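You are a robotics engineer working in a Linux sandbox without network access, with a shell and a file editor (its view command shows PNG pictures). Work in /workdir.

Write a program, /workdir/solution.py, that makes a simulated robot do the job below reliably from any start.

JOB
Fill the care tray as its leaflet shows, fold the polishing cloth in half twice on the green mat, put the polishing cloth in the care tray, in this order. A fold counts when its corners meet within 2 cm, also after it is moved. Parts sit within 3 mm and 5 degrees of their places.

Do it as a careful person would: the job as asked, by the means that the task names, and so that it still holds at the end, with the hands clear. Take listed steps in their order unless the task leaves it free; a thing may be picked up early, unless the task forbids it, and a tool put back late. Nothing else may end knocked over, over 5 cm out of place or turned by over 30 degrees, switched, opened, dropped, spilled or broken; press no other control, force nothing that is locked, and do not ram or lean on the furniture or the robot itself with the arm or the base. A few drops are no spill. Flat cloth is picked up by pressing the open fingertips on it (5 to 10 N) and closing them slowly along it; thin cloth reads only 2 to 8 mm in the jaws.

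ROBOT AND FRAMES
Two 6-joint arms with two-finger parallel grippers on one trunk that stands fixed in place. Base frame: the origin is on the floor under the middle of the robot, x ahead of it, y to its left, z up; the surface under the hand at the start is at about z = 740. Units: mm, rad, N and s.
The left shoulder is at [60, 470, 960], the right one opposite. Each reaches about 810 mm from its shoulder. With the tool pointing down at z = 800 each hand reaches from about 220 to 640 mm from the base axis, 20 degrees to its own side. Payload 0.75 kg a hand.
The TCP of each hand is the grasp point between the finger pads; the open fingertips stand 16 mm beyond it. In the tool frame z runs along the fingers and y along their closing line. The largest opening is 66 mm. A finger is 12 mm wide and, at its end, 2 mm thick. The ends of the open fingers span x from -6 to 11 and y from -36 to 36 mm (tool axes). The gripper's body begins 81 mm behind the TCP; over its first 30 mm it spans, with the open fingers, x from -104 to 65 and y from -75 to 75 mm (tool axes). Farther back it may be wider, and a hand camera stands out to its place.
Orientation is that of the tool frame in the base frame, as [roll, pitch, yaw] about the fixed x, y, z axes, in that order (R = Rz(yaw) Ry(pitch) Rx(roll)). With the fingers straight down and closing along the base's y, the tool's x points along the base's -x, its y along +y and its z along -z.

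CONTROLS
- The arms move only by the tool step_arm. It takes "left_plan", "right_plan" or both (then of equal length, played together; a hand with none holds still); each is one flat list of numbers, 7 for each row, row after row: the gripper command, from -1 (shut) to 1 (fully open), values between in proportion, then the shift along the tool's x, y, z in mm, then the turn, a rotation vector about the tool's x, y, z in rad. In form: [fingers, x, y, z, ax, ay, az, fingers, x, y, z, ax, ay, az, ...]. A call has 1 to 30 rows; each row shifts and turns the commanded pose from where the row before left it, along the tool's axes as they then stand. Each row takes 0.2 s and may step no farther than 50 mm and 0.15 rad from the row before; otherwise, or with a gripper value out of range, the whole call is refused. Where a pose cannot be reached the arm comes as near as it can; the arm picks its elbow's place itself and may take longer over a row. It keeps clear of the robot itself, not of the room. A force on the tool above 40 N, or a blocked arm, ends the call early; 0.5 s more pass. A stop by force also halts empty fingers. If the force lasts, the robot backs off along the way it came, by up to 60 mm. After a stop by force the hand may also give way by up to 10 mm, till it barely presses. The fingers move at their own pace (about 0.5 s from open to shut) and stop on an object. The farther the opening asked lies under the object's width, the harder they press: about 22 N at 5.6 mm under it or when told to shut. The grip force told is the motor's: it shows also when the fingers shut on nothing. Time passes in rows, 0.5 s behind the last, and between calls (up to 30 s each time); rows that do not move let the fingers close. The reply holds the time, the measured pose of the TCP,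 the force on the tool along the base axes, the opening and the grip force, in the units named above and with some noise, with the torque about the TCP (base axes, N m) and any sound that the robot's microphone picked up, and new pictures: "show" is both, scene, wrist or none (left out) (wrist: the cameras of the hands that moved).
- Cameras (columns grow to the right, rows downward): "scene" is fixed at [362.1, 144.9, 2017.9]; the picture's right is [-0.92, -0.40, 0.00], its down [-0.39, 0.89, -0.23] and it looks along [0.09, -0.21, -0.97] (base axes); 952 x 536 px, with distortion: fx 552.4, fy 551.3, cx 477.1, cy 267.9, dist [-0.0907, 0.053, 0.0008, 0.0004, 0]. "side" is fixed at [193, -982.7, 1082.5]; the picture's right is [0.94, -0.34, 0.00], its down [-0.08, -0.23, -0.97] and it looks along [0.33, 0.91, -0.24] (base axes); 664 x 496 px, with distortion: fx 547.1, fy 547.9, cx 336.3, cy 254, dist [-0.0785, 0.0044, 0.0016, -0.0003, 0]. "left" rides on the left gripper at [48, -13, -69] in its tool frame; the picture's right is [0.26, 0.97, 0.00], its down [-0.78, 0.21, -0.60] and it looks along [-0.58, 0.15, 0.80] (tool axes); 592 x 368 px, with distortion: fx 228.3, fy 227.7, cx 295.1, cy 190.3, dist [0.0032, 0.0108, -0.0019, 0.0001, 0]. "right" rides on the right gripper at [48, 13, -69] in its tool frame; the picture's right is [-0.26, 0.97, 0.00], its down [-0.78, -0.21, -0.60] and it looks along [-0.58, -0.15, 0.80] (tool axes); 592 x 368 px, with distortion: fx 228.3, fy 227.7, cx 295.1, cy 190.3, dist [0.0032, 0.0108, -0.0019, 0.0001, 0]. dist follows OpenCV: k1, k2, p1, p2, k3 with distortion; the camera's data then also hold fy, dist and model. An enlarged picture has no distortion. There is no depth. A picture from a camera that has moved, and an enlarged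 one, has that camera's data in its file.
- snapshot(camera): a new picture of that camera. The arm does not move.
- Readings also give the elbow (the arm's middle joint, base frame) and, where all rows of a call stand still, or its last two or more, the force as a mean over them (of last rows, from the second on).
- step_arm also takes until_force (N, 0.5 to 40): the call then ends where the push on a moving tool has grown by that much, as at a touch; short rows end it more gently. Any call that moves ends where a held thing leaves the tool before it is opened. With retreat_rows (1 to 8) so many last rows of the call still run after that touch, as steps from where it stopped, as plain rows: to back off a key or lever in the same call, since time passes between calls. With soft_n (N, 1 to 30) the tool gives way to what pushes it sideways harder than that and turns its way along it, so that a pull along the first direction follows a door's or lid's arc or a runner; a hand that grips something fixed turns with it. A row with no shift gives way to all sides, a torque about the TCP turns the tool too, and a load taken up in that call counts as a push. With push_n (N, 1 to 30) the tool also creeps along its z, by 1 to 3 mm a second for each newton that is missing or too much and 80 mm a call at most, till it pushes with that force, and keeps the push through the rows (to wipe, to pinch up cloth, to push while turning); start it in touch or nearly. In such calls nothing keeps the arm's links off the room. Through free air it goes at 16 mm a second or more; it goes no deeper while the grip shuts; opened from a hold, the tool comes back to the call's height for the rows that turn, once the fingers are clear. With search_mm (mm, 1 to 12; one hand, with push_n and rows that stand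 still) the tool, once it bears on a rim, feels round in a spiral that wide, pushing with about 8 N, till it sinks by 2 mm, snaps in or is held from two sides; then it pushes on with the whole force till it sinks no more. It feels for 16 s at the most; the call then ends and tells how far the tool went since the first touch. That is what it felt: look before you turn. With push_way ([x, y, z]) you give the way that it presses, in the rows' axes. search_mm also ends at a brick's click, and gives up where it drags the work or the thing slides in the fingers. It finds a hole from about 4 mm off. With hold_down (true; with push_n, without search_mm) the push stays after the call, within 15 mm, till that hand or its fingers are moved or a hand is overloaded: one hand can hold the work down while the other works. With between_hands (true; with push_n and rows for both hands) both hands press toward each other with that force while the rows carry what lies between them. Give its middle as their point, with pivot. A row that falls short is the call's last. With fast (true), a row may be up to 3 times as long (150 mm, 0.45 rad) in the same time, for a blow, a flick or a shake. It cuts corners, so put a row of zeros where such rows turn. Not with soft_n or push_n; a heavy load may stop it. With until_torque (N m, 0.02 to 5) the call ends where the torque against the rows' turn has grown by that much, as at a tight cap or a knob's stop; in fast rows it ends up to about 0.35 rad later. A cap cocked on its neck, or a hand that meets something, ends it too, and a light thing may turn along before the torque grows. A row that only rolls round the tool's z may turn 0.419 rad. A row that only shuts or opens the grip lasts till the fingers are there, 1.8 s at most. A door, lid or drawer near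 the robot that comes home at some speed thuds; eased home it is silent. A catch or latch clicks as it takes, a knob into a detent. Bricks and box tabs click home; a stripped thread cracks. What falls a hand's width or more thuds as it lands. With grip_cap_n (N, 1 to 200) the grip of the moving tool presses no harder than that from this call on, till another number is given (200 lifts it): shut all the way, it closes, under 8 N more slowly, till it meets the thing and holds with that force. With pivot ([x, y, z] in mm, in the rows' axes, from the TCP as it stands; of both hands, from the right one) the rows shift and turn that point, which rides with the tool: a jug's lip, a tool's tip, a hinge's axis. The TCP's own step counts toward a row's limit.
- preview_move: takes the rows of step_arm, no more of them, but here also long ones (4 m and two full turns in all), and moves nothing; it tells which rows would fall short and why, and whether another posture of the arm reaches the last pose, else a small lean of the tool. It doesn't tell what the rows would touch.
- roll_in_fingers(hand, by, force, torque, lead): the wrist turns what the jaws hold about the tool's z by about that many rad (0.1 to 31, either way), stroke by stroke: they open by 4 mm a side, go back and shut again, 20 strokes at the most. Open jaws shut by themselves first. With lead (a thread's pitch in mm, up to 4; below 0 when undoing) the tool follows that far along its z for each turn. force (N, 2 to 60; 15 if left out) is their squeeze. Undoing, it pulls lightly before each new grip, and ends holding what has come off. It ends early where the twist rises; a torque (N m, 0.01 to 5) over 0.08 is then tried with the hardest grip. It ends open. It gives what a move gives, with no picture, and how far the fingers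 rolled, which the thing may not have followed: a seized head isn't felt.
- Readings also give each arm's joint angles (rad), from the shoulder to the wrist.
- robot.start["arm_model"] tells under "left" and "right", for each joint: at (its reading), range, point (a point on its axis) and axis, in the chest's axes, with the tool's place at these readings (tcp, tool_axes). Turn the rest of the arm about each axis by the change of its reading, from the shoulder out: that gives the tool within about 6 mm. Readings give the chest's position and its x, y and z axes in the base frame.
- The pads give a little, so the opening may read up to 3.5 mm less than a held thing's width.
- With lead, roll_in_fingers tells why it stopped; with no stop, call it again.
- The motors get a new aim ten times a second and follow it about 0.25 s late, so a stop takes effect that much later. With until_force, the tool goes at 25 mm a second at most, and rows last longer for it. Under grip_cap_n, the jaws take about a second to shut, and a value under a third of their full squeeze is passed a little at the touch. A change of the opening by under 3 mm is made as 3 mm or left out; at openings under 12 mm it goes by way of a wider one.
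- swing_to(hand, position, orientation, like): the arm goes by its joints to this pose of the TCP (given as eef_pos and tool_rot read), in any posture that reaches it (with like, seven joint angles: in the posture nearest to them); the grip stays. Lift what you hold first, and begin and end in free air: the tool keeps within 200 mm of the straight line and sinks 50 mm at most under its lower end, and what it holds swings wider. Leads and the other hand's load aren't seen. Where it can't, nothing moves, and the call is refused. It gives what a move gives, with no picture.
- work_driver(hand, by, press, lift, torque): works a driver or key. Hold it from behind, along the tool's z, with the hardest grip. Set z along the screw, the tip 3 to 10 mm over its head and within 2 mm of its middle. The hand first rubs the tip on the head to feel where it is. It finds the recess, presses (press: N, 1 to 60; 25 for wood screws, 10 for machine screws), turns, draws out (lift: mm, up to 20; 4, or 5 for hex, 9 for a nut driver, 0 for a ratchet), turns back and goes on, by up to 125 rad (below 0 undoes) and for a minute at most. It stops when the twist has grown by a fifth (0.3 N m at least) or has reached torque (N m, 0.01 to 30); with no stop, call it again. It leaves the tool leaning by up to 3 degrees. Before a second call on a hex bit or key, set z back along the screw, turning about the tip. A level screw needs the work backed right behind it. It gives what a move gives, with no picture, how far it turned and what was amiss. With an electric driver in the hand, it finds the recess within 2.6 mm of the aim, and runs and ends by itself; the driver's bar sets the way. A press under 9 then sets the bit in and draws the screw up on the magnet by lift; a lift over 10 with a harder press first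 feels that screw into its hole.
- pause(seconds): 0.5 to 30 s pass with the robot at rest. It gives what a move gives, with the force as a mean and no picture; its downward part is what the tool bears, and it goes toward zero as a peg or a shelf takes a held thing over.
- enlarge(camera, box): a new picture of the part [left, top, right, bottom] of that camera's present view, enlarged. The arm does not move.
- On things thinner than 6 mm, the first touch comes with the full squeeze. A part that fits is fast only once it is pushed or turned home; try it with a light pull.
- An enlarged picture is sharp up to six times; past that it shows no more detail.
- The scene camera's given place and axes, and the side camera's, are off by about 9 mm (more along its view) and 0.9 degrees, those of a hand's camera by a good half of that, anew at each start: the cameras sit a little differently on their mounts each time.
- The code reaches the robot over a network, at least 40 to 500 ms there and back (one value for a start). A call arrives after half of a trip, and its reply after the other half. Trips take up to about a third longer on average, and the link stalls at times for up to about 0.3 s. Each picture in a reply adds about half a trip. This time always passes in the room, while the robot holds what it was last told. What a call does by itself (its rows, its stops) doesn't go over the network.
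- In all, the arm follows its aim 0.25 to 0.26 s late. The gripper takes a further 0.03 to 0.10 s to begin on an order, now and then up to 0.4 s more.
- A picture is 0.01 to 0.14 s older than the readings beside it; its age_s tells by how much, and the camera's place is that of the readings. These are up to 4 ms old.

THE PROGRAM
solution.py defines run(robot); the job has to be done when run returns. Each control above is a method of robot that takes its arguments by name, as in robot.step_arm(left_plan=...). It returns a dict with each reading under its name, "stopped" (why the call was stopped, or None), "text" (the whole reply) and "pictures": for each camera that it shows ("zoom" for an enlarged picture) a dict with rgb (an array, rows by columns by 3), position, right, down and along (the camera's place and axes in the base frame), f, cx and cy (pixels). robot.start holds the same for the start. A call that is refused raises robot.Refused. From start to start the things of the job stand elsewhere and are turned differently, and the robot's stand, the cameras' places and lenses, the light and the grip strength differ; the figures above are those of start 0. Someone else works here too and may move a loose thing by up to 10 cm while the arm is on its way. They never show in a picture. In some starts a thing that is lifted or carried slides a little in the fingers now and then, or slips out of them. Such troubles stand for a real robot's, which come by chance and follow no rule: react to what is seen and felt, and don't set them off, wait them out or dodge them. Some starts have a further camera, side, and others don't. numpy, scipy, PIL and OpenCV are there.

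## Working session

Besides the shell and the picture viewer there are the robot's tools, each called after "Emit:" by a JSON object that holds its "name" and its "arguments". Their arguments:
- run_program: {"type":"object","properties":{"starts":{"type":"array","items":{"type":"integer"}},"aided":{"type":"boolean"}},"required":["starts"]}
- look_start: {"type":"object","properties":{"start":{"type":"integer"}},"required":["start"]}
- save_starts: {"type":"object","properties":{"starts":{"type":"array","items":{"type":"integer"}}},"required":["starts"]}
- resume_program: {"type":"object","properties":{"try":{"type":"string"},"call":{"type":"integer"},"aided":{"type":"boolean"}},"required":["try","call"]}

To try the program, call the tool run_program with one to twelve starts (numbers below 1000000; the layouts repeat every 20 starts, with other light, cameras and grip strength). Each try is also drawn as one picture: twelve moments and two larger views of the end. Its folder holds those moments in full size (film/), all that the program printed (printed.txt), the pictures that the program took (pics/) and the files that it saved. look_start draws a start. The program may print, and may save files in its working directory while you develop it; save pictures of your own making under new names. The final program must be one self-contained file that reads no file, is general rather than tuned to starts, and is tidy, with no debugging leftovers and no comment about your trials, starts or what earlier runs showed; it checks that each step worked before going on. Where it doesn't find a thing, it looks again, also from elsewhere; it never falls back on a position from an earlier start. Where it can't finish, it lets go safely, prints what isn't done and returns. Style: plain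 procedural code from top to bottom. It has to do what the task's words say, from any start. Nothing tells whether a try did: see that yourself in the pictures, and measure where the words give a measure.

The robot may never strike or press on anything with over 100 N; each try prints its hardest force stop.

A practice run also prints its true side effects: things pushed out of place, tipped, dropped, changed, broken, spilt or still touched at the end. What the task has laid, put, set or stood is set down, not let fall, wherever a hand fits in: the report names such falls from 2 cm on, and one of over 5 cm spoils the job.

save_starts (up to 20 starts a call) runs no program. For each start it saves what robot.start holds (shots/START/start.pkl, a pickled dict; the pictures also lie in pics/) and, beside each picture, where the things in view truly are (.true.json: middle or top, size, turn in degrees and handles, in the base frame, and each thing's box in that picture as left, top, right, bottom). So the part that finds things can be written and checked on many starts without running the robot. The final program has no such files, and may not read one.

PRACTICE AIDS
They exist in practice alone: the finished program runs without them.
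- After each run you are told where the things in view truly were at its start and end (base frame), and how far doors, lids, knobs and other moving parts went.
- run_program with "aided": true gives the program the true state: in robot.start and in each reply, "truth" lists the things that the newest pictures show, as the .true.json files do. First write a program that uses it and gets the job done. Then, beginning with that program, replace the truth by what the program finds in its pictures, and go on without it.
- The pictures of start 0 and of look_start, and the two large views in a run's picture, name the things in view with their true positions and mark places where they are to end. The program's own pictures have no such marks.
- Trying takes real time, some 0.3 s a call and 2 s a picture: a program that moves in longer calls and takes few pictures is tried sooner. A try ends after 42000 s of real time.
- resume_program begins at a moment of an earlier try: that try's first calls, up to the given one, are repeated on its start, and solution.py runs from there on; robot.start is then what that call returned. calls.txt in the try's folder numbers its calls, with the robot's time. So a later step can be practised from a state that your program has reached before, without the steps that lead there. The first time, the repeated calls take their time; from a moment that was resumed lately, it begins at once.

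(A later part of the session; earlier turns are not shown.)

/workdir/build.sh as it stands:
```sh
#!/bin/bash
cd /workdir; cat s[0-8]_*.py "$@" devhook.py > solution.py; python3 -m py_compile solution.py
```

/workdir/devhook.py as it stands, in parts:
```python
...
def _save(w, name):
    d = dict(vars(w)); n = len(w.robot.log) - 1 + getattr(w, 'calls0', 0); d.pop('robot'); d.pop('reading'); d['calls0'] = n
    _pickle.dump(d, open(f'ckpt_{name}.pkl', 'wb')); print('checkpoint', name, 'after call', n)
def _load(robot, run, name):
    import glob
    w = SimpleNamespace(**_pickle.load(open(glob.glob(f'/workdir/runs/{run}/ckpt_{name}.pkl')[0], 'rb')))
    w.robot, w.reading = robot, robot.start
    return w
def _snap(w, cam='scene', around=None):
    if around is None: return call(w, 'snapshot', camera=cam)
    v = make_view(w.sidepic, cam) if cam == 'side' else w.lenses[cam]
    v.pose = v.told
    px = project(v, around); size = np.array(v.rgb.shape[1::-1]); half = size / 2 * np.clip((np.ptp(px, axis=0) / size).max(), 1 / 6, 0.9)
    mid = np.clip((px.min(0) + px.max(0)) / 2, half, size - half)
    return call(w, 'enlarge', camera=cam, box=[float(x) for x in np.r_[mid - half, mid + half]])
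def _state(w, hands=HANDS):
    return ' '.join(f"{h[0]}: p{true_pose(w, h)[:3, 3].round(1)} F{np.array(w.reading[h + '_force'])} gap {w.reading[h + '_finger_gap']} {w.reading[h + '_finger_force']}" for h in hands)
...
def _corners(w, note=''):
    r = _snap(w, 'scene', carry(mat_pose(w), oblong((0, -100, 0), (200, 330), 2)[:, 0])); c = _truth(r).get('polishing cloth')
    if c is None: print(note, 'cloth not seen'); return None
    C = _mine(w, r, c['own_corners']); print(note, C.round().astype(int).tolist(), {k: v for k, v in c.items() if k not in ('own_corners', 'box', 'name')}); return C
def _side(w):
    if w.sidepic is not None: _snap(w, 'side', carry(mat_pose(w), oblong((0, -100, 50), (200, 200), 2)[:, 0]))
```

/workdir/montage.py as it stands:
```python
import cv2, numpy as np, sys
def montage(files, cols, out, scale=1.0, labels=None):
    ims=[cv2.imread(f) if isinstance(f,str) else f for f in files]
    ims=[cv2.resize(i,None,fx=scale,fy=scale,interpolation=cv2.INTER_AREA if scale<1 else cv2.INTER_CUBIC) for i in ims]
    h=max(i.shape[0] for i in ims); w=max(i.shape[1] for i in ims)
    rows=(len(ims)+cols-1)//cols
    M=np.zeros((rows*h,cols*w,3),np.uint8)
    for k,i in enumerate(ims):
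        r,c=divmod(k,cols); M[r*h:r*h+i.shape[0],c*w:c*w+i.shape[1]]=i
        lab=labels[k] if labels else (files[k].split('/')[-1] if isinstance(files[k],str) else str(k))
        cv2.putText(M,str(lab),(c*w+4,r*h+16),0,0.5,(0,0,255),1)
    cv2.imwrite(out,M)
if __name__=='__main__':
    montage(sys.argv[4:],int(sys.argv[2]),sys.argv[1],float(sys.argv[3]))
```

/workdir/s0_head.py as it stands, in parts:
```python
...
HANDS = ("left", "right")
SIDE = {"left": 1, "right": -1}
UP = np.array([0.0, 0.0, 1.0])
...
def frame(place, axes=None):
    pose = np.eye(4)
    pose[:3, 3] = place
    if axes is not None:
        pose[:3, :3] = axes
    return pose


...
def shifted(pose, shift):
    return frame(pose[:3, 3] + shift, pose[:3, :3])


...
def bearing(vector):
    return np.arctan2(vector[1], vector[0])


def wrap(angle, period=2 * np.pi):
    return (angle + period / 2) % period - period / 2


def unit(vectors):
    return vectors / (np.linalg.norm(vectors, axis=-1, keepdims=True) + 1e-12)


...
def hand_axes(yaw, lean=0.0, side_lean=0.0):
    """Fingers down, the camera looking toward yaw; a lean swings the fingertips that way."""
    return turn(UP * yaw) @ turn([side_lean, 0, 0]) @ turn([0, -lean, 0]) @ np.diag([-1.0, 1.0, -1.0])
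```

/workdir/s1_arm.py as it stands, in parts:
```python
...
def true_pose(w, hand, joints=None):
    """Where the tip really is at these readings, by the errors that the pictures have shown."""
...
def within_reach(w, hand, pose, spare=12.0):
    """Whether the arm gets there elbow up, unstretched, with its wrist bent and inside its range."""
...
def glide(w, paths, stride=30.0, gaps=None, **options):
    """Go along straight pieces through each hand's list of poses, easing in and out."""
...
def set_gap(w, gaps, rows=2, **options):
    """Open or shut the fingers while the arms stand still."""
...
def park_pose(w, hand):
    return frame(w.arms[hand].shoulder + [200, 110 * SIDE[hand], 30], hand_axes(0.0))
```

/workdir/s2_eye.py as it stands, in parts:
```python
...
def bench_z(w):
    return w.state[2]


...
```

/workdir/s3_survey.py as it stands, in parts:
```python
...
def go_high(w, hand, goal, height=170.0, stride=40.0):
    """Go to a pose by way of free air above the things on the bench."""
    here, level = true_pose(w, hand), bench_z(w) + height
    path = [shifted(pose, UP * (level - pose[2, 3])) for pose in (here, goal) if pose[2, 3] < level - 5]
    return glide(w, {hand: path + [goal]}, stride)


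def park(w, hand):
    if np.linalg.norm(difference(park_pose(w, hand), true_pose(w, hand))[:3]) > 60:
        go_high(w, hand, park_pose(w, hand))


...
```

View /workdir/v/a.png

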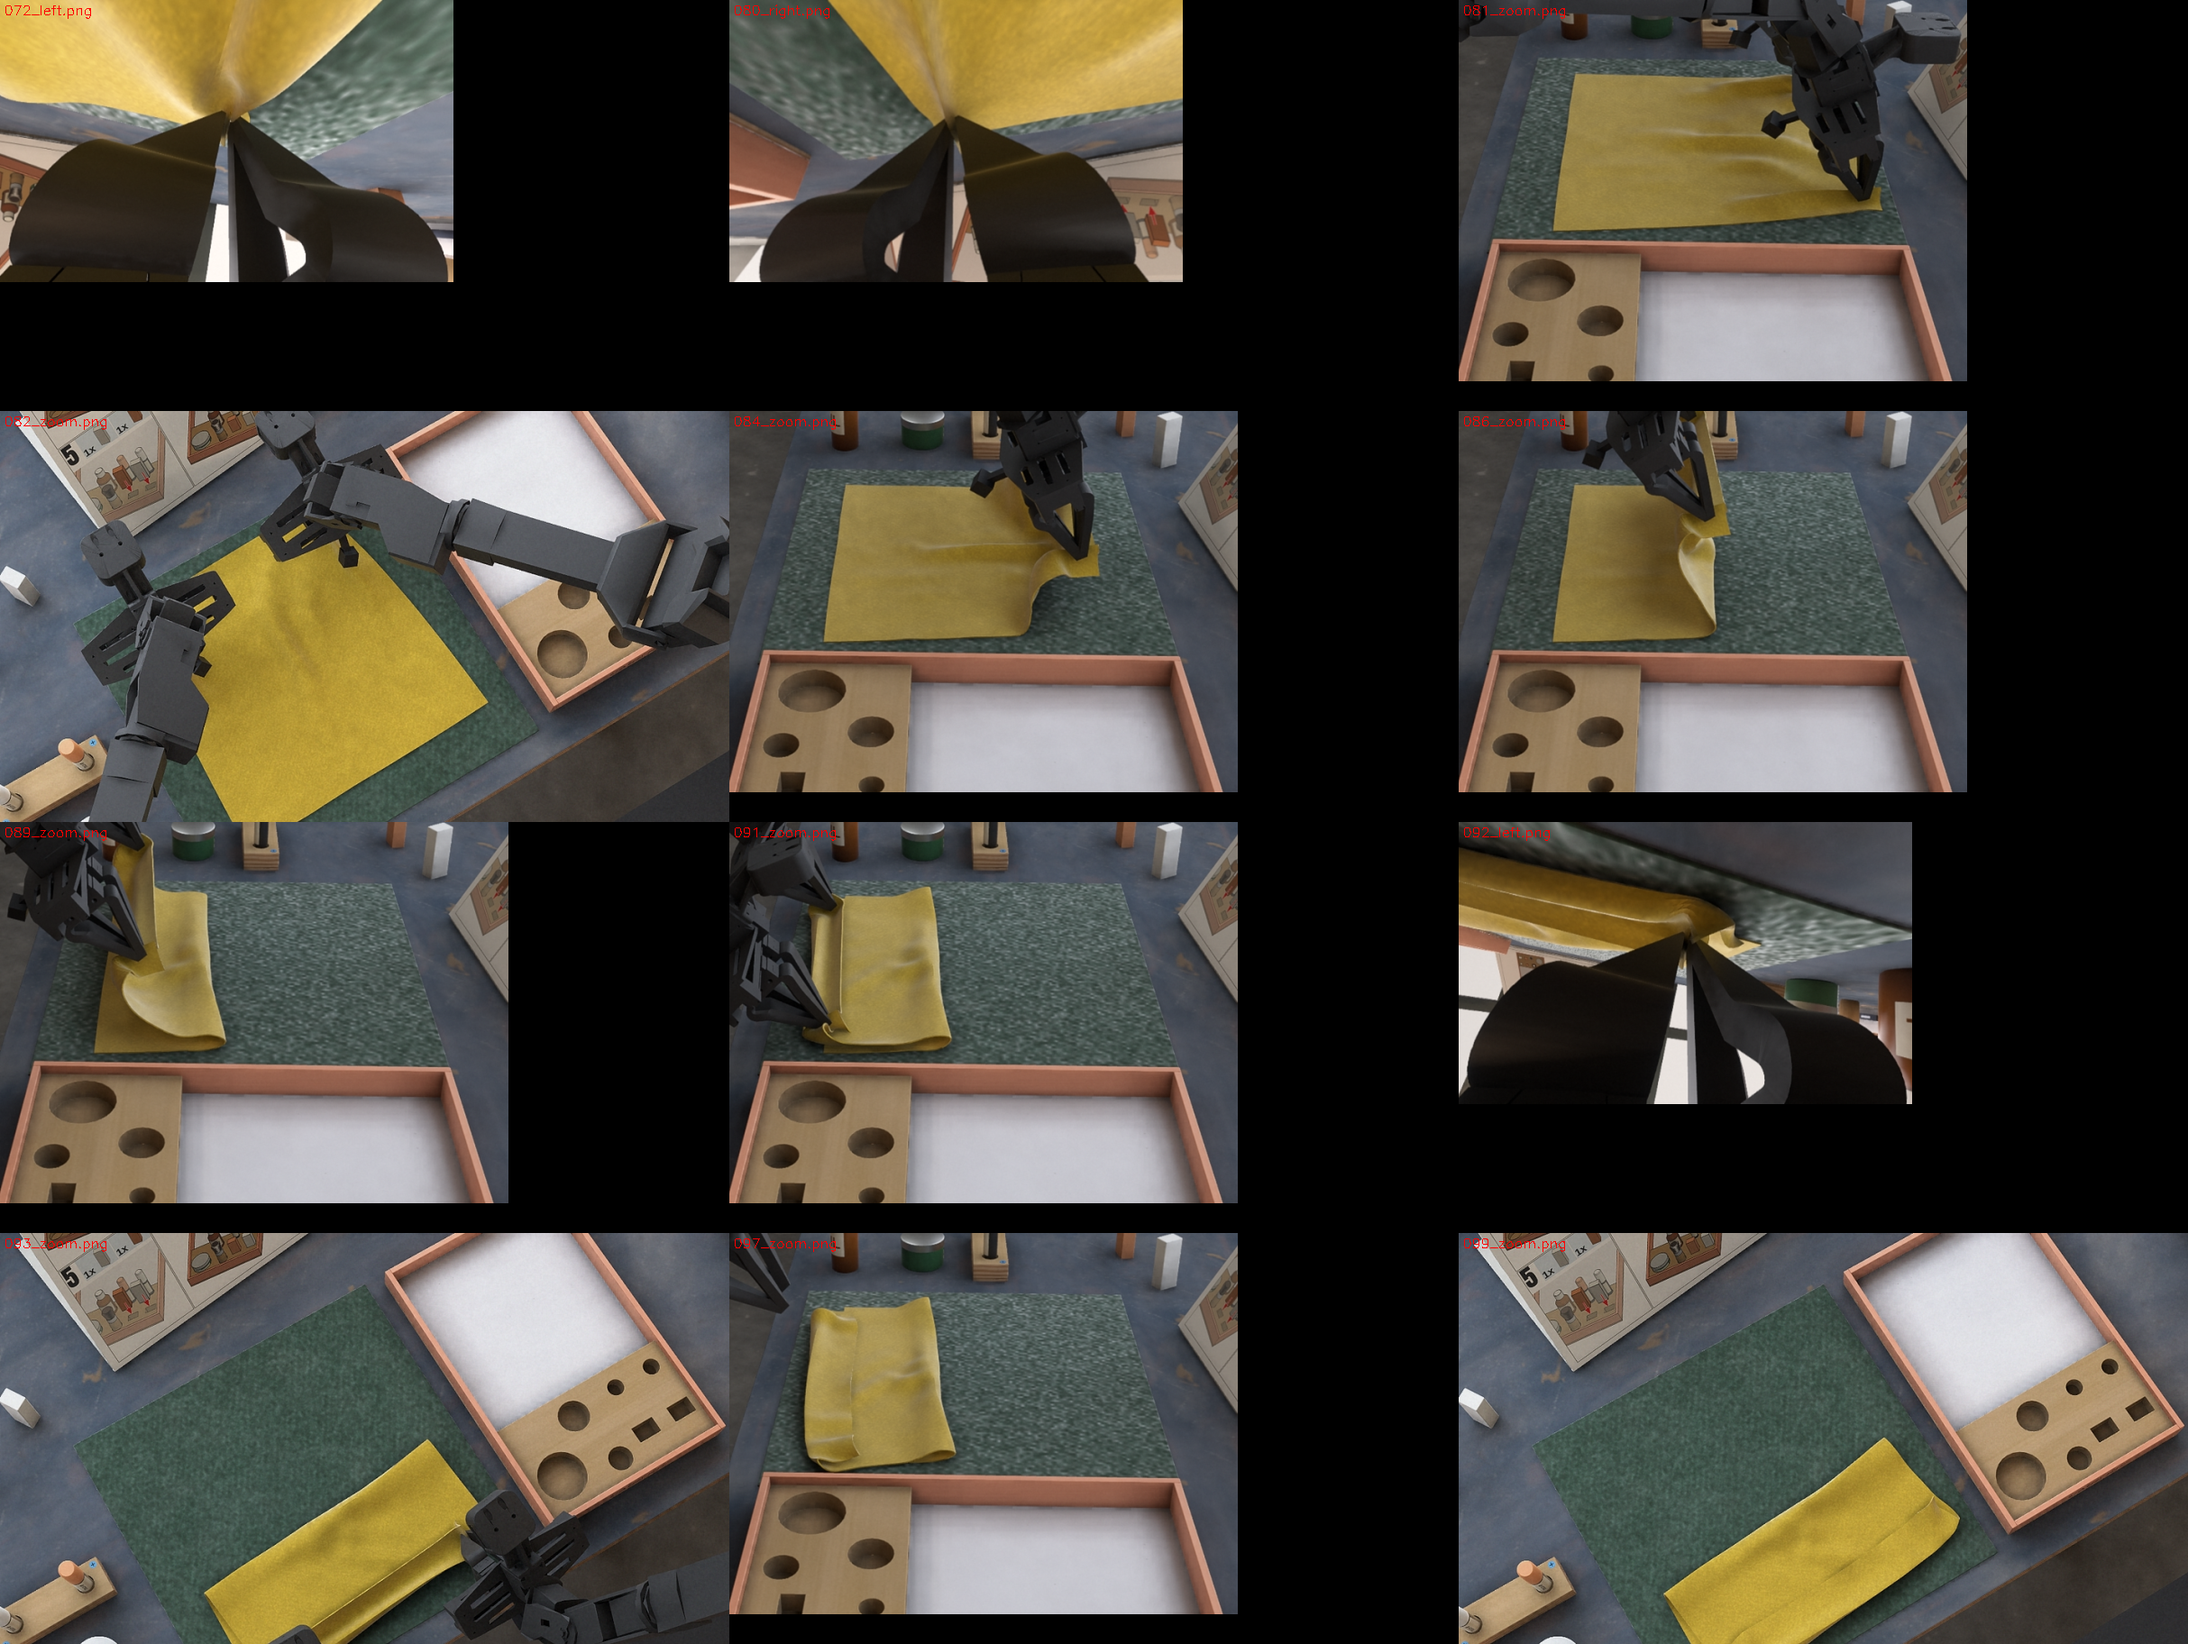

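```bash
cd /workdir
cat > cx.py <<'EOF'

def pinch(w, hand, spot, axes, opening, force=6):
    go_high(w, hand, frame(spot + UP * 25, axes), 130)
    set_gap(w, {hand: opening})
    glide(w, {hand: [frame(spot + UP * 8, axes)]}, 10)
    print(bool(glide(w, {hand: [frame(spot - UP * 10, axes)]}, 3, until_force=3)), _state(w, [hand]))
    gaps = np.r_[[opening] * 5, np.arange(opening - 3.5, 0, -3.5), 0, 0, 0]
    print(set_gap(w, {hand: gaps}, push_n=force, push_way=[float(v) for v in -axes[2]]), _state(w, [hand]))
EOF
cat > c2.py <<'EOF'

def run(robot):
    w = _load(robot, '009_start12', 'survey')
    NL, NR, FR, FL = _corners(w, 'start')
    G, F = 24, 11
    grips = {}
    for hand, far, near, other in (('left', FL, NL, FR), ('right', FR, NR, FL)):
        diag = unit(unit(near - far) + unit(other - far))
        spot = far + diag * (F + G / 2)
        yaw = bearing(diag) + SIDE[hand] * np.pi / 2
        lean = next(l for l in np.radians(np.arange(0, 70, 2)) if within_reach(w, hand, frame(spot, hand_axes(yaw, l))))
        print(hand, spot, np.degrees([yaw, lean]))
        pinch(w, hand, spot, hand_axes(yaw, lean), G)
        grips[hand] = [spot, None, yaw, lean]
        _snap(w, hand)
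    _side(w); NL, NR, _, _ = _corners(w, 'pinched')
    _save(w, 'pinched')
    for hand, near, other in (('left', NL, NR), ('right', NR, NL)):
        across = unit(other - near); grips[hand][1] = near + (across + SIDE[hand] * np.cross(UP, across)) * (F + G) * 0.707
    def pose(hand, s):
        a, b, yaw, lean = grips[hand]
        p = a + (b - a) * (1 - np.cos(np.pi * s)) / 2 + UP * (95 * np.sin(np.pi * s) + 8 * s)
        return frame(p, hand_axes(yaw - SIDE[hand] * np.pi / 2 * np.clip(1.5 * s - 0.4, 0, 1), lean * np.clip(1.5 - 2 * s, 0, 1)))
    for part in (np.linspace(0, .25, 6), np.linspace(.25, .5, 6), np.linspace(.5, .75, 6), np.linspace(.75, 1, 6)):
        print(glide(w, {h: [pose(h, s) for s in part[1:]] for h in HANDS}, 15), _state(w))
        _side(w)
    _snap(w, 'left'); _corners(w, 'down')
    set_gap(w, {h: np.linspace(4, 40, 6) for h in HANDS})
    _side(w)
    glide(w, {h: [shifted(pose(h, 1), [-10, 10 * SIDE[h], 40]), shifted(pose(h, 1), [-30, 30 * SIDE[h], 140])] for h in HANDS}, 15)
    _side(w)
    glide(w, {h: [park_pose(w, h)] for h in HANDS})
    _corners(w, 'end'); _save(w, 'fold1')
EOF
./build.sh cx.py c2.py
cat > last.sh <<'EOF'
#!/bin/bash
# montage of the last N pictures of the newest run
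cd /workdir; d=$(ls -d runs/* | tail -1); python3 - "$d" "${1:-12}" <<'PY'
import sys,glob,cv2
from montage import montage
fs=[f for f in sorted(glob.glob(sys.argv[1]+'/pics/*.png'),key=lambda f:int(f.split('/')[-1].split('_')[0])) if '/000_' not in f][-int(sys.argv[2]):]
import numpy as np
ims=[]
for f in fs:
    im=cv2.imread(f); s=min(520/im.shape[1],350/im.shape[0]); ims.append(cv2.resize(im,None,fx=s,fy=s,interpolation=cv2.INTER_AREA))
montage(ims,3,'v/a.png')
PY
EOF
chmod +x last.sh
```

```text
(no output)
```

Emit:
{"name": "resume_program", "arguments": {"try": "009_start12", "call": 50, "aided": true}}

```text
start 12: the program ran to its end; ended at 160 s after 31 calls; force stops 0; side effects: none; picture: runs/011_start12/film.png
truly, at the start (base frame, mm): polish tin middle [421.0, 244.0, 758.0], turned 155.0 degrees; oil bottle middle [331.0, 229.0, 784.0], turned -67.0 degrees; wax brush middle [479.0, 377.0, 781.0], turned -111.0 degrees; beech touch up pen middle [500.0, 220.0, 792.0], turned -90.0 degrees; white touch up pen middle [500.0, 300.0, 792.0], turned -90.0 degrees; beech filler stick middle [665.0, 277.0, 770.0], turned -81.0 degrees; white filler stick middle [698.0, 192.0, 770.0], turned -148.0 degrees; polishing cloth middle [475.0, -19.0, 744.0], its own corners [[323.0, 108.0, 743.0], [340.0, -169.0, 743.0], [626.0, -137.0, 743.0], [611.0, 118.0, 743.0]], 94% lying open; green mat top [470.0, -15.0, 742.0], turned -90.0 degrees; care tray top [526.0, -320.0, 744.0], turned -90.0 degrees; care tray middle [470.0, -320.0, 755.0], turned -90.0 degrees; small drawer box middle [570.0, 580.0, 762.0], turned -90.0 degrees
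truly, at the end (base frame, mm): polish tin middle [421.0, 244.0, 758.0], turned 155.0 degrees; oil bottle middle [331.0, 229.0, 784.0], turned -67.0 degrees; wax brush middle [479.0, 377.0, 781.0], turned -111.0 degrees; beech touch up pen middle [500.0, 220.0, 792.0], turned -90.0 degrees; white touch up pen middle [500.0, 300.0, 792.0], turned -90.0 degrees; beech filler stick middle [665.0, 277.0, 770.0], turned -81.0 degrees; white filler stick middle [698.0, 192.0, 770.0], turned -148.0 degrees; polishing cloth middle [482.0, -19.0, 744.0], its own corners [[332.0, 119.0, 743.0], [352.0, -170.0, 743.0], [623.0, -143.0, 743.0], [616.0, 118.0, 743.0]], 94% lying open; green mat top [470.0, -15.0, 742.0], turned -90.0 degrees; care tray top [526.0, -320.0, 744.0], turned -90.0 degrees; riser side middle [365.0, -630.0, 780.0], turned 90.0 degrees; riser divider middle [435.0, -630.0, 780.0], turned 90.0 degrees; riser side middle [505.0, -630.0, 780.0], turned 90.0 degrees; care tray middle [470.0, -320.0, 755.0], turned -90.0 degrees; small drawer box middle [570.0, 580.0, 762.0], turned -90.0 degrees
start [[329, 104, 743], [344, -174, 743], [630, -144, 743], [617, 112, 743]] {'centre': [475.0, -19.0, 744.0], 'corners': [[323.0, 108.0, 743.0], [340.0, -169.0, 743.0], [626.0, -137.0, 743.0], [611.0, 118.0, 743.0]], 'top_z': 767.0, 'lies_open': 0.94}
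left [601.44  94.65 742.6 ] [-42.72  18.  ]
True l: p[600.4  96.  748.5] F[-5.6  2.8  0.2] gap 24.1 0.0
None l: p[604.4  93.7 747.3] F[0.6 0.  7.9] gap 0.0 18.5
right [ 612.8 -128.6  742.6] [49.48 16.  ]
True r: p[ 613.3 -129.5  745. ] F[6.6 3.5 3.5] gap 23.8 0.0
None r: p[ 617.  -126.   745.5] F[-4.8 -2.5  7.2] gap 1.4 0.2
pinched [[338, 114, 743], [356, -175, 743], [626, -135, 743], [622, 110, 744]] {'centre': [483.0, -18.0, 744.0], 'corners': [[332.0, 119.0, 743.0], [352.0, -170.0, 743.0], [622.0, -128.0, 743.0], [616.0, 116.0, 744.0]], 'top_z': 766.0, 'lies_open': 0.94}
checkpoint pinched after call 65
None l: p[568.8  96.2 813.7] F[ 7.2 -4.1 -1.6] gap 0.0 18.1 r: p[ 573.8 -134.4  797.2] F[ 7.6  3.8 -1.9] gap 0.0 18.6
None l: p[482.8  91.  844.4] F[ 4.6 -3.8 -1.1] gap 0.0 18.3 r: p[ 495.4 -138.9  841.4] F[ 5.4  3.5 -1.6] gap 0.0 17.9
None l: p[398.8  90.8 818.4] F[ 4.1 -4.6 -1.6] gap 0.0 18.2 r: p[ 413.1 -145.7  816.4] F[ 4.4  3.  -0.8] gap 0.0 18.4
None l: p[365.9  90.4 756.9] F[ 1.1 -0.3  0.9] gap 0.0 17.8 r: p[ 380.1 -148.2  753.7] F[0.9 0.4 0.5] gap 0.0 18.2
down [[338, 114, 743], [356, -175, 743], [627, -150, 743], [622, 112, 743]] {'centre': [482.0, -19.0, 744.0], 'corners': [[332.0, 119.0, 743.0], [352.0, -170.0, 743.0], [623.0, -143.0, 743.0], [616.0, 118.0, 743.0]], 'top_z': 765.0, 'lies_open': 0.94}
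end [[338, 114, 743], [356, -175, 743], [627, -150, 743], [622, 112, 743]] {'centre': [482.0, -19.0, 744.0], 'corners': [[332.0, 119.0, 743.0], [352.0, -170.0, 743.0], [623.0, -143.0, 743.0], [616.0, 118.0, 743.0]], 'top_z': 765.0, 'lies_open': 0.94}
checkpoint fold1 after call 81
cpu 1.1
```

```bash
cd /workdir && ./last.sh 12
```

```text
(no output)
```

View /workdir/v/a.png

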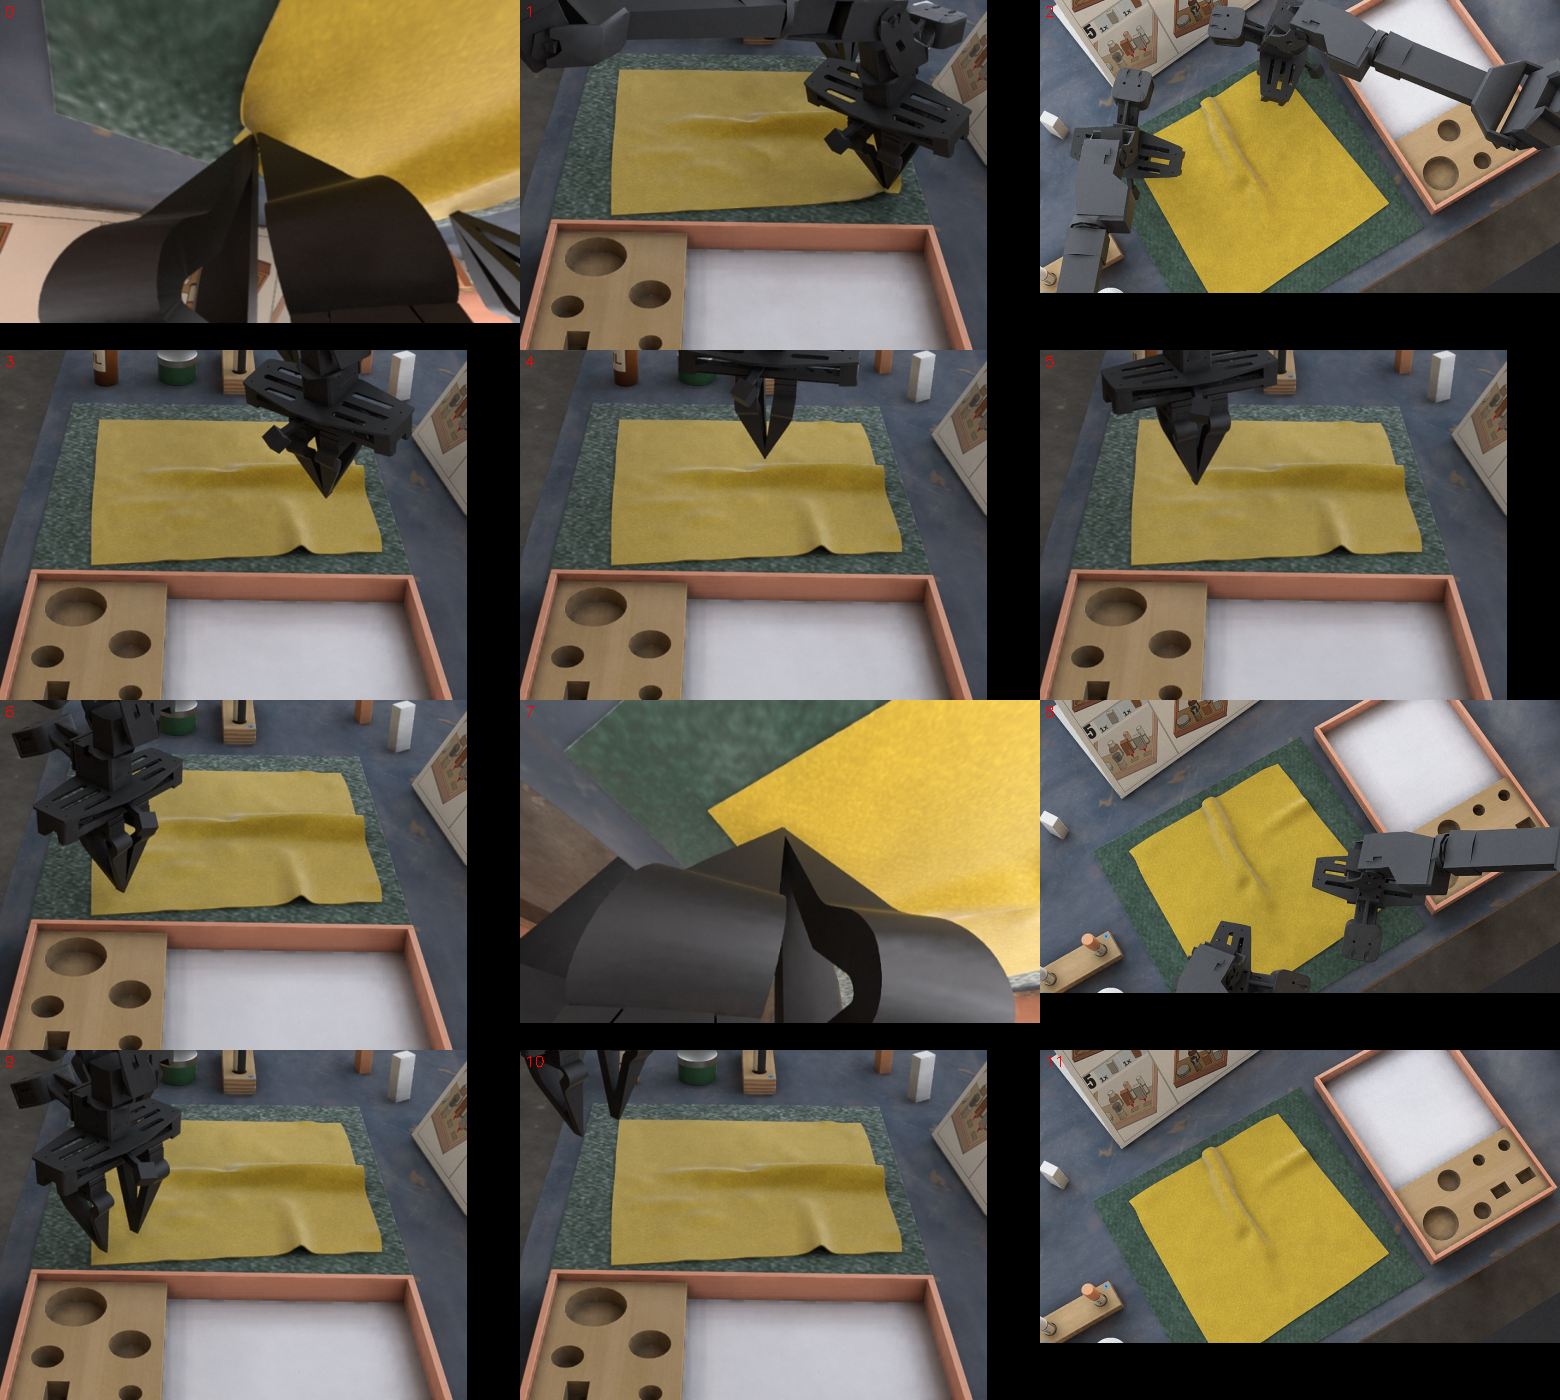

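```bash
cd /workdir && cat > c3.py <<'EOF'

def run(robot):
    w = _load(robot, '009_start12', 'survey')
    for k, hand, G, F, force in ((3, 'left', 40, 12, 7), (2, 'right', 34, 12, 9), (1, 'right', 44, 6, 7), (0, 'left', 30, 12, 9)):
        C = _corners(w, 'start')
        far, near, other = C[k], C[(k + 1) % 4], C[k - 1]
        diag = unit(unit(near - far) + unit(other - far))
        spot = far + diag * (F + G / 2); spot[2] = bench_z(w) + 4
        yaw = bearing(diag) + np.pi / 2
        yaw = wrap(yaw, np.pi)
        lean = next(l for l in np.radians(np.arange(0, 70, 2)) if within_reach(w, hand, frame(spot, hand_axes(yaw, l))))
        print(hand, G, F, force, spot, np.degrees([yaw, lean]))
        pinch(w, hand, spot, hand_axes(yaw, lean), G, force)
        _snap(w, hand)
        here = true_pose(w, hand)
        glide(w, {hand: [shifted(here, UP * 40 + diag * 20)]}, 10); print('lifted', _state(w, [hand]))
        _snap(w, hand); _side(w)
        glide(w, {hand: [shifted(here, UP * 6 + diag * G / 2)]}, 10)
        set_gap(w, {hand: np.linspace(4, 40, 6)})
        park(w, hand)
EOF
./build.sh cx.py c3.py
```

```text
(no output)
```

Emit:
{"name": "resume_program", "arguments": {"try": "009_start12", "call": 50, "aided": true}}

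```text
start 12: the program ran to its end; ended at 211 s after 52 calls; force stops 0; side effects: none; picture: runs/012_start12/film.png
truly, at the start (base frame, mm): polish tin middle [421.0, 244.0, 758.0], turned 155.0 degrees; oil bottle middle [331.0, 229.0, 784.0], turned -67.0 degrees; wax brush middle [479.0, 377.0, 781.0], turned -111.0 degrees; beech touch up pen middle [500.0, 220.0, 792.0], turned -90.0 degrees; white touch up pen middle [500.0, 300.0, 792.0], turned -90.0 degrees; beech filler stick middle [665.0, 277.0, 770.0], turned -81.0 degrees; white filler stick middle [698.0, 192.0, 770.0], turned -148.0 degrees; polishing cloth middle [475.0, -19.0, 744.0], its own corners [[323.0, 108.0, 743.0], [340.0, -169.0, 743.0], [626.0, -137.0, 743.0], [611.0, 118.0, 743.0]], 94% lying open; green mat top [470.0, -15.0, 742.0], turned -90.0 degrees; care tray top [526.0, -320.0, 744.0], turned -90.0 degrees; care tray middle [470.0, -320.0, 755.0], turned -90.0 degrees; small drawer box middle [570.0, 580.0, 762.0], turned -90.0 degrees
truly, at the end (base frame, mm): polish tin middle [421.0, 244.0, 758.0], turned 155.0 degrees; oil bottle middle [331.0, 229.0, 784.0], turned -67.0 degrees; wax brush middle [479.0, 377.0, 781.0], turned -111.0 degrees; beech touch up pen middle [500.0, 220.0, 792.0], turned -90.0 degrees; white touch up pen middle [500.0, 300.0, 792.0], turned -90.0 degrees; beech filler stick middle [665.0, 277.0, 770.0], turned -81.0 degrees; white filler stick middle [698.0, 192.0, 770.0], turned -148.0 degrees; polishing cloth middle [486.0, -20.0, 744.0], its own corners [[342.0, 109.0, 743.0], [418.0, -100.0, 760.0], [634.0, -152.0, 743.0], [607.0, 117.0, 743.0]], 93% lying open; green mat top [470.0, -15.0, 742.0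], turned -90.0 degrees; care tray top [526.0, -320.0, 744.0], turned -90.0 degrees; riser side middle [365.0, -630.0, 780.0], turned 90.0 degrees; riser divider middle [435.0, -630.0, 780.0], turned 90.0 degrees; riser side middle [505.0, -630.0, 780.0], turned 90.0 degrees; care tray middle [470.0, -320.0, 755.0], turned -90.0 degrees; small drawer box middle [570.0, 580.0, 762.0], turned -90.0 degrees
start [[329, 104, 743], [344, -174, 743], [630, -144, 743], [617, 112, 743]] {'centre': [475.0, -19.0, 744.0], 'corners': [[323.0, 108.0, 743.0], [340.0, -169.0, 743.0], [626.0, -137.0, 743.0], [611.0, 118.0, 743.0]], 'top_z': 767.0, 'lies_open': 0.94}
left 40 12 7 [595.33  88.04 743.6 ] [-42.72  18.  ]
True l: p[595.   88.  746.9] F[ 0.9 -0.4  3.8] gap 40.0 0.1
None l: p[603.5  89.8 746.9] F[ 3.  -0.5 10.6] gap 2.2 23.7
lifted l: p[582.3  74.9 773.3] F[ 8.3 -6.2 -1.6] gap 2.2 23.2
start [[351, 124, 743], [347, -164, 743], [631, -151, 743], [613, 110, 743]] {'centre': [486.0, -12.0, 744.0], 'corners': [[345.0, 129.0, 743.0], [343.0, -159.0, 743.0], [627.0, -144.0, 743.0], [607.0, 116.0, 743.0]], 'top_z': 760.0, 'lies_open': 0.95}
right 34 12 9 [ 609.57 -131.27  743.6 ] [48.32 16.  ]
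True r: p[ 611.  -132.4  745.1] F[7.7 4.2 1.7] gap 33.8 0.0
None r: p[ 617.2 -127.5  745.1] F[ 2.7  0.6 10.7] gap 2.9 2.5
lifted r: p[ 601.5 -120.   759.6] F[ 4.3  2.4 -0.7] gap 0.0 17.9
start [[350, 120, 743], [361, -168, 743], [639, -152, 743], [613, 110, 743]] {'centre': [491.0, -14.0, 744.0], 'corners': [[344.0, 125.0, 743.0], [357.0, -163.0, 743.0], [635.0, -145.0, 743.0], [607.0, 116.0, 743.0]], 'top_z': 761.0, 'lies_open': 0.96}
right 44 6 7 [ 379.93 -146.96  743.6 ] [-42.25   0.  ]
True r: p[ 378.3 -147.5  744.9] F[-0.3 -1.3  3.5] gap 43.6 0.2
None r: p[ 380.2 -145.   744.6] F[-1.6 -1.2  8.2] gap 2.9 6.6
lifted r: p[ 388.3 -133.4  778.4] F[ 0.7  0.6 -2.2] gap 2.5 5.9
start [[342, 110, 743], [423, -105, 760], [638, -159, 743], [614, 111, 743]] {'centre': [486.0, -20.0, 744.0], 'corners': [[336.0, 115.0, 743.0], [388.0, -128.0, 745.0], [634.0, -152.0, 743.0], [608.0, 117.0, 743.0]], 'top_z': 760.0, 'lies_open': 0.94}
left 30 12 9 [364.2  95.1 743.6] [55.31  0.  ]
True l: p[365.3  92.8 743.4] F[-0.5  0.7  2.2] gap 29.5 0.3
stopped in row 11 (left hand): the held thing left the tool; the commanded pose is now the measured one l: p[365.7  89.8 743.6] F[0.6 0.2 3.4] gap 9.4 0.1
lifted l: p[383.6  78.6 786.2] F[ 0.3 -0.6 -2.2] gap 0.0 18.6
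cpu 1.2
```

```bash
cd /workdir && sed -i 's/montage(ims,3,/montage(ims,int(sys.argv[3]),/; s/"${1:-12}" <</"${1:-12}" "${2:-3}" <</' last.sh && ./last.sh 16 4
```

```text
(no output)
```

View /workdir/v/a.png

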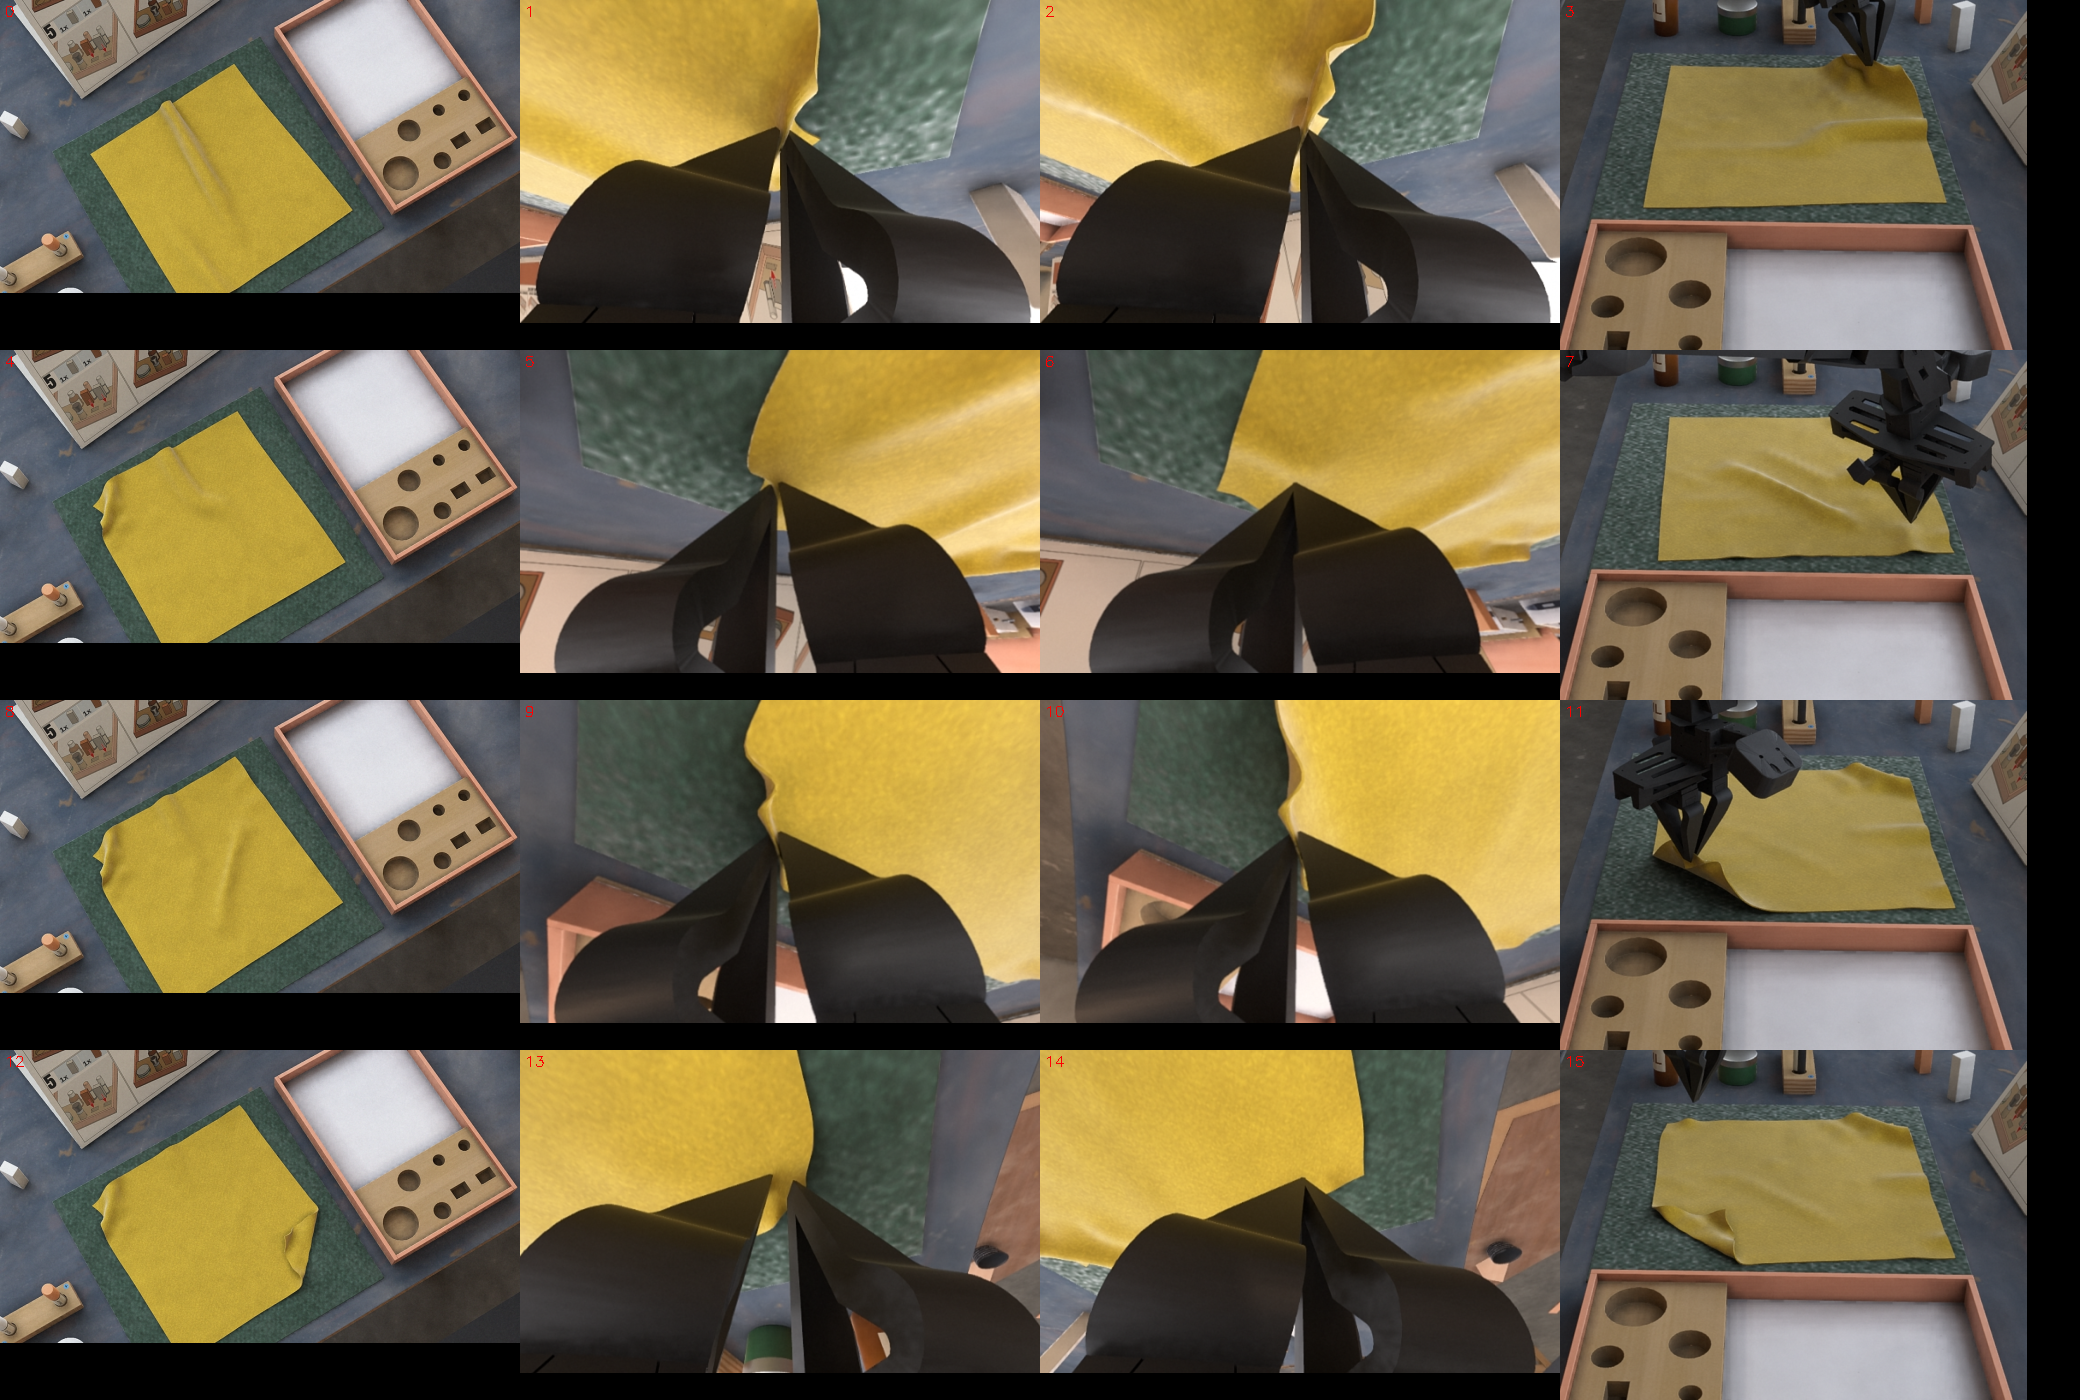

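```bash
cd /workdir
cat > c4.py <<'EOF'

def run(robot):
    w = _load(robot, '009_start12', 'survey')
    NL, NR, FR, FL = _corners(w, 'start')
    G, inset = 56, 35
    grips = {}
    mids = {'left': (NL + FL) / 2, 'right': (NR + FR) / 2}
    across = unit(mids['left'] - mids['right']); ahead = np.cross(across, UP)
    for hand in HANDS:
        spot = mids[hand] - SIDE[hand] * across * inset
        yaw = bearing(-SIDE[hand] * across)
        lean = next(l for l in np.radians(np.arange(0, 70, 2)) if within_reach(w, hand, frame(spot, hand_axes(yaw, l))))
        print(hand, spot, np.degrees([yaw, lean]))
        pinch(w, hand, spot, hand_axes(yaw, lean), G, 7)
        grips[hand] = frame(spot, hand_axes(yaw, lean))
        _snap(w, hand)
    _side(w); _corners(w, 'pinched')
    _save(w, 'pinched')
    for x, z in ((0, 80), (0, 150), (-45, 100), (-95, 45), (-135, 8)):
        print(glide(w, {h: [shifted(grips[h], ahead * x + UP * z)] for h in HANDS}, 12), _state(w))
        _side(w)
    _corners(w, 'down'); _save(w, 'down')
    set_gap(w, {h: np.linspace(4, 40, 6) for h in HANDS})
    _side(w)
    glide(w, {h: [shifted(grips[h], ahead * -150 + UP * 40), shifted(grips[h], ahead * -150 + UP * 140)] for h in HANDS}, 15)
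    _side(w)
    glide(w, {h: [park_pose(w, h)] for h in HANDS})
    _corners(w, 'end'); _save(w, 'fold1')
EOF
./build.sh cx.py c4.py
```

```text
(no output)
```

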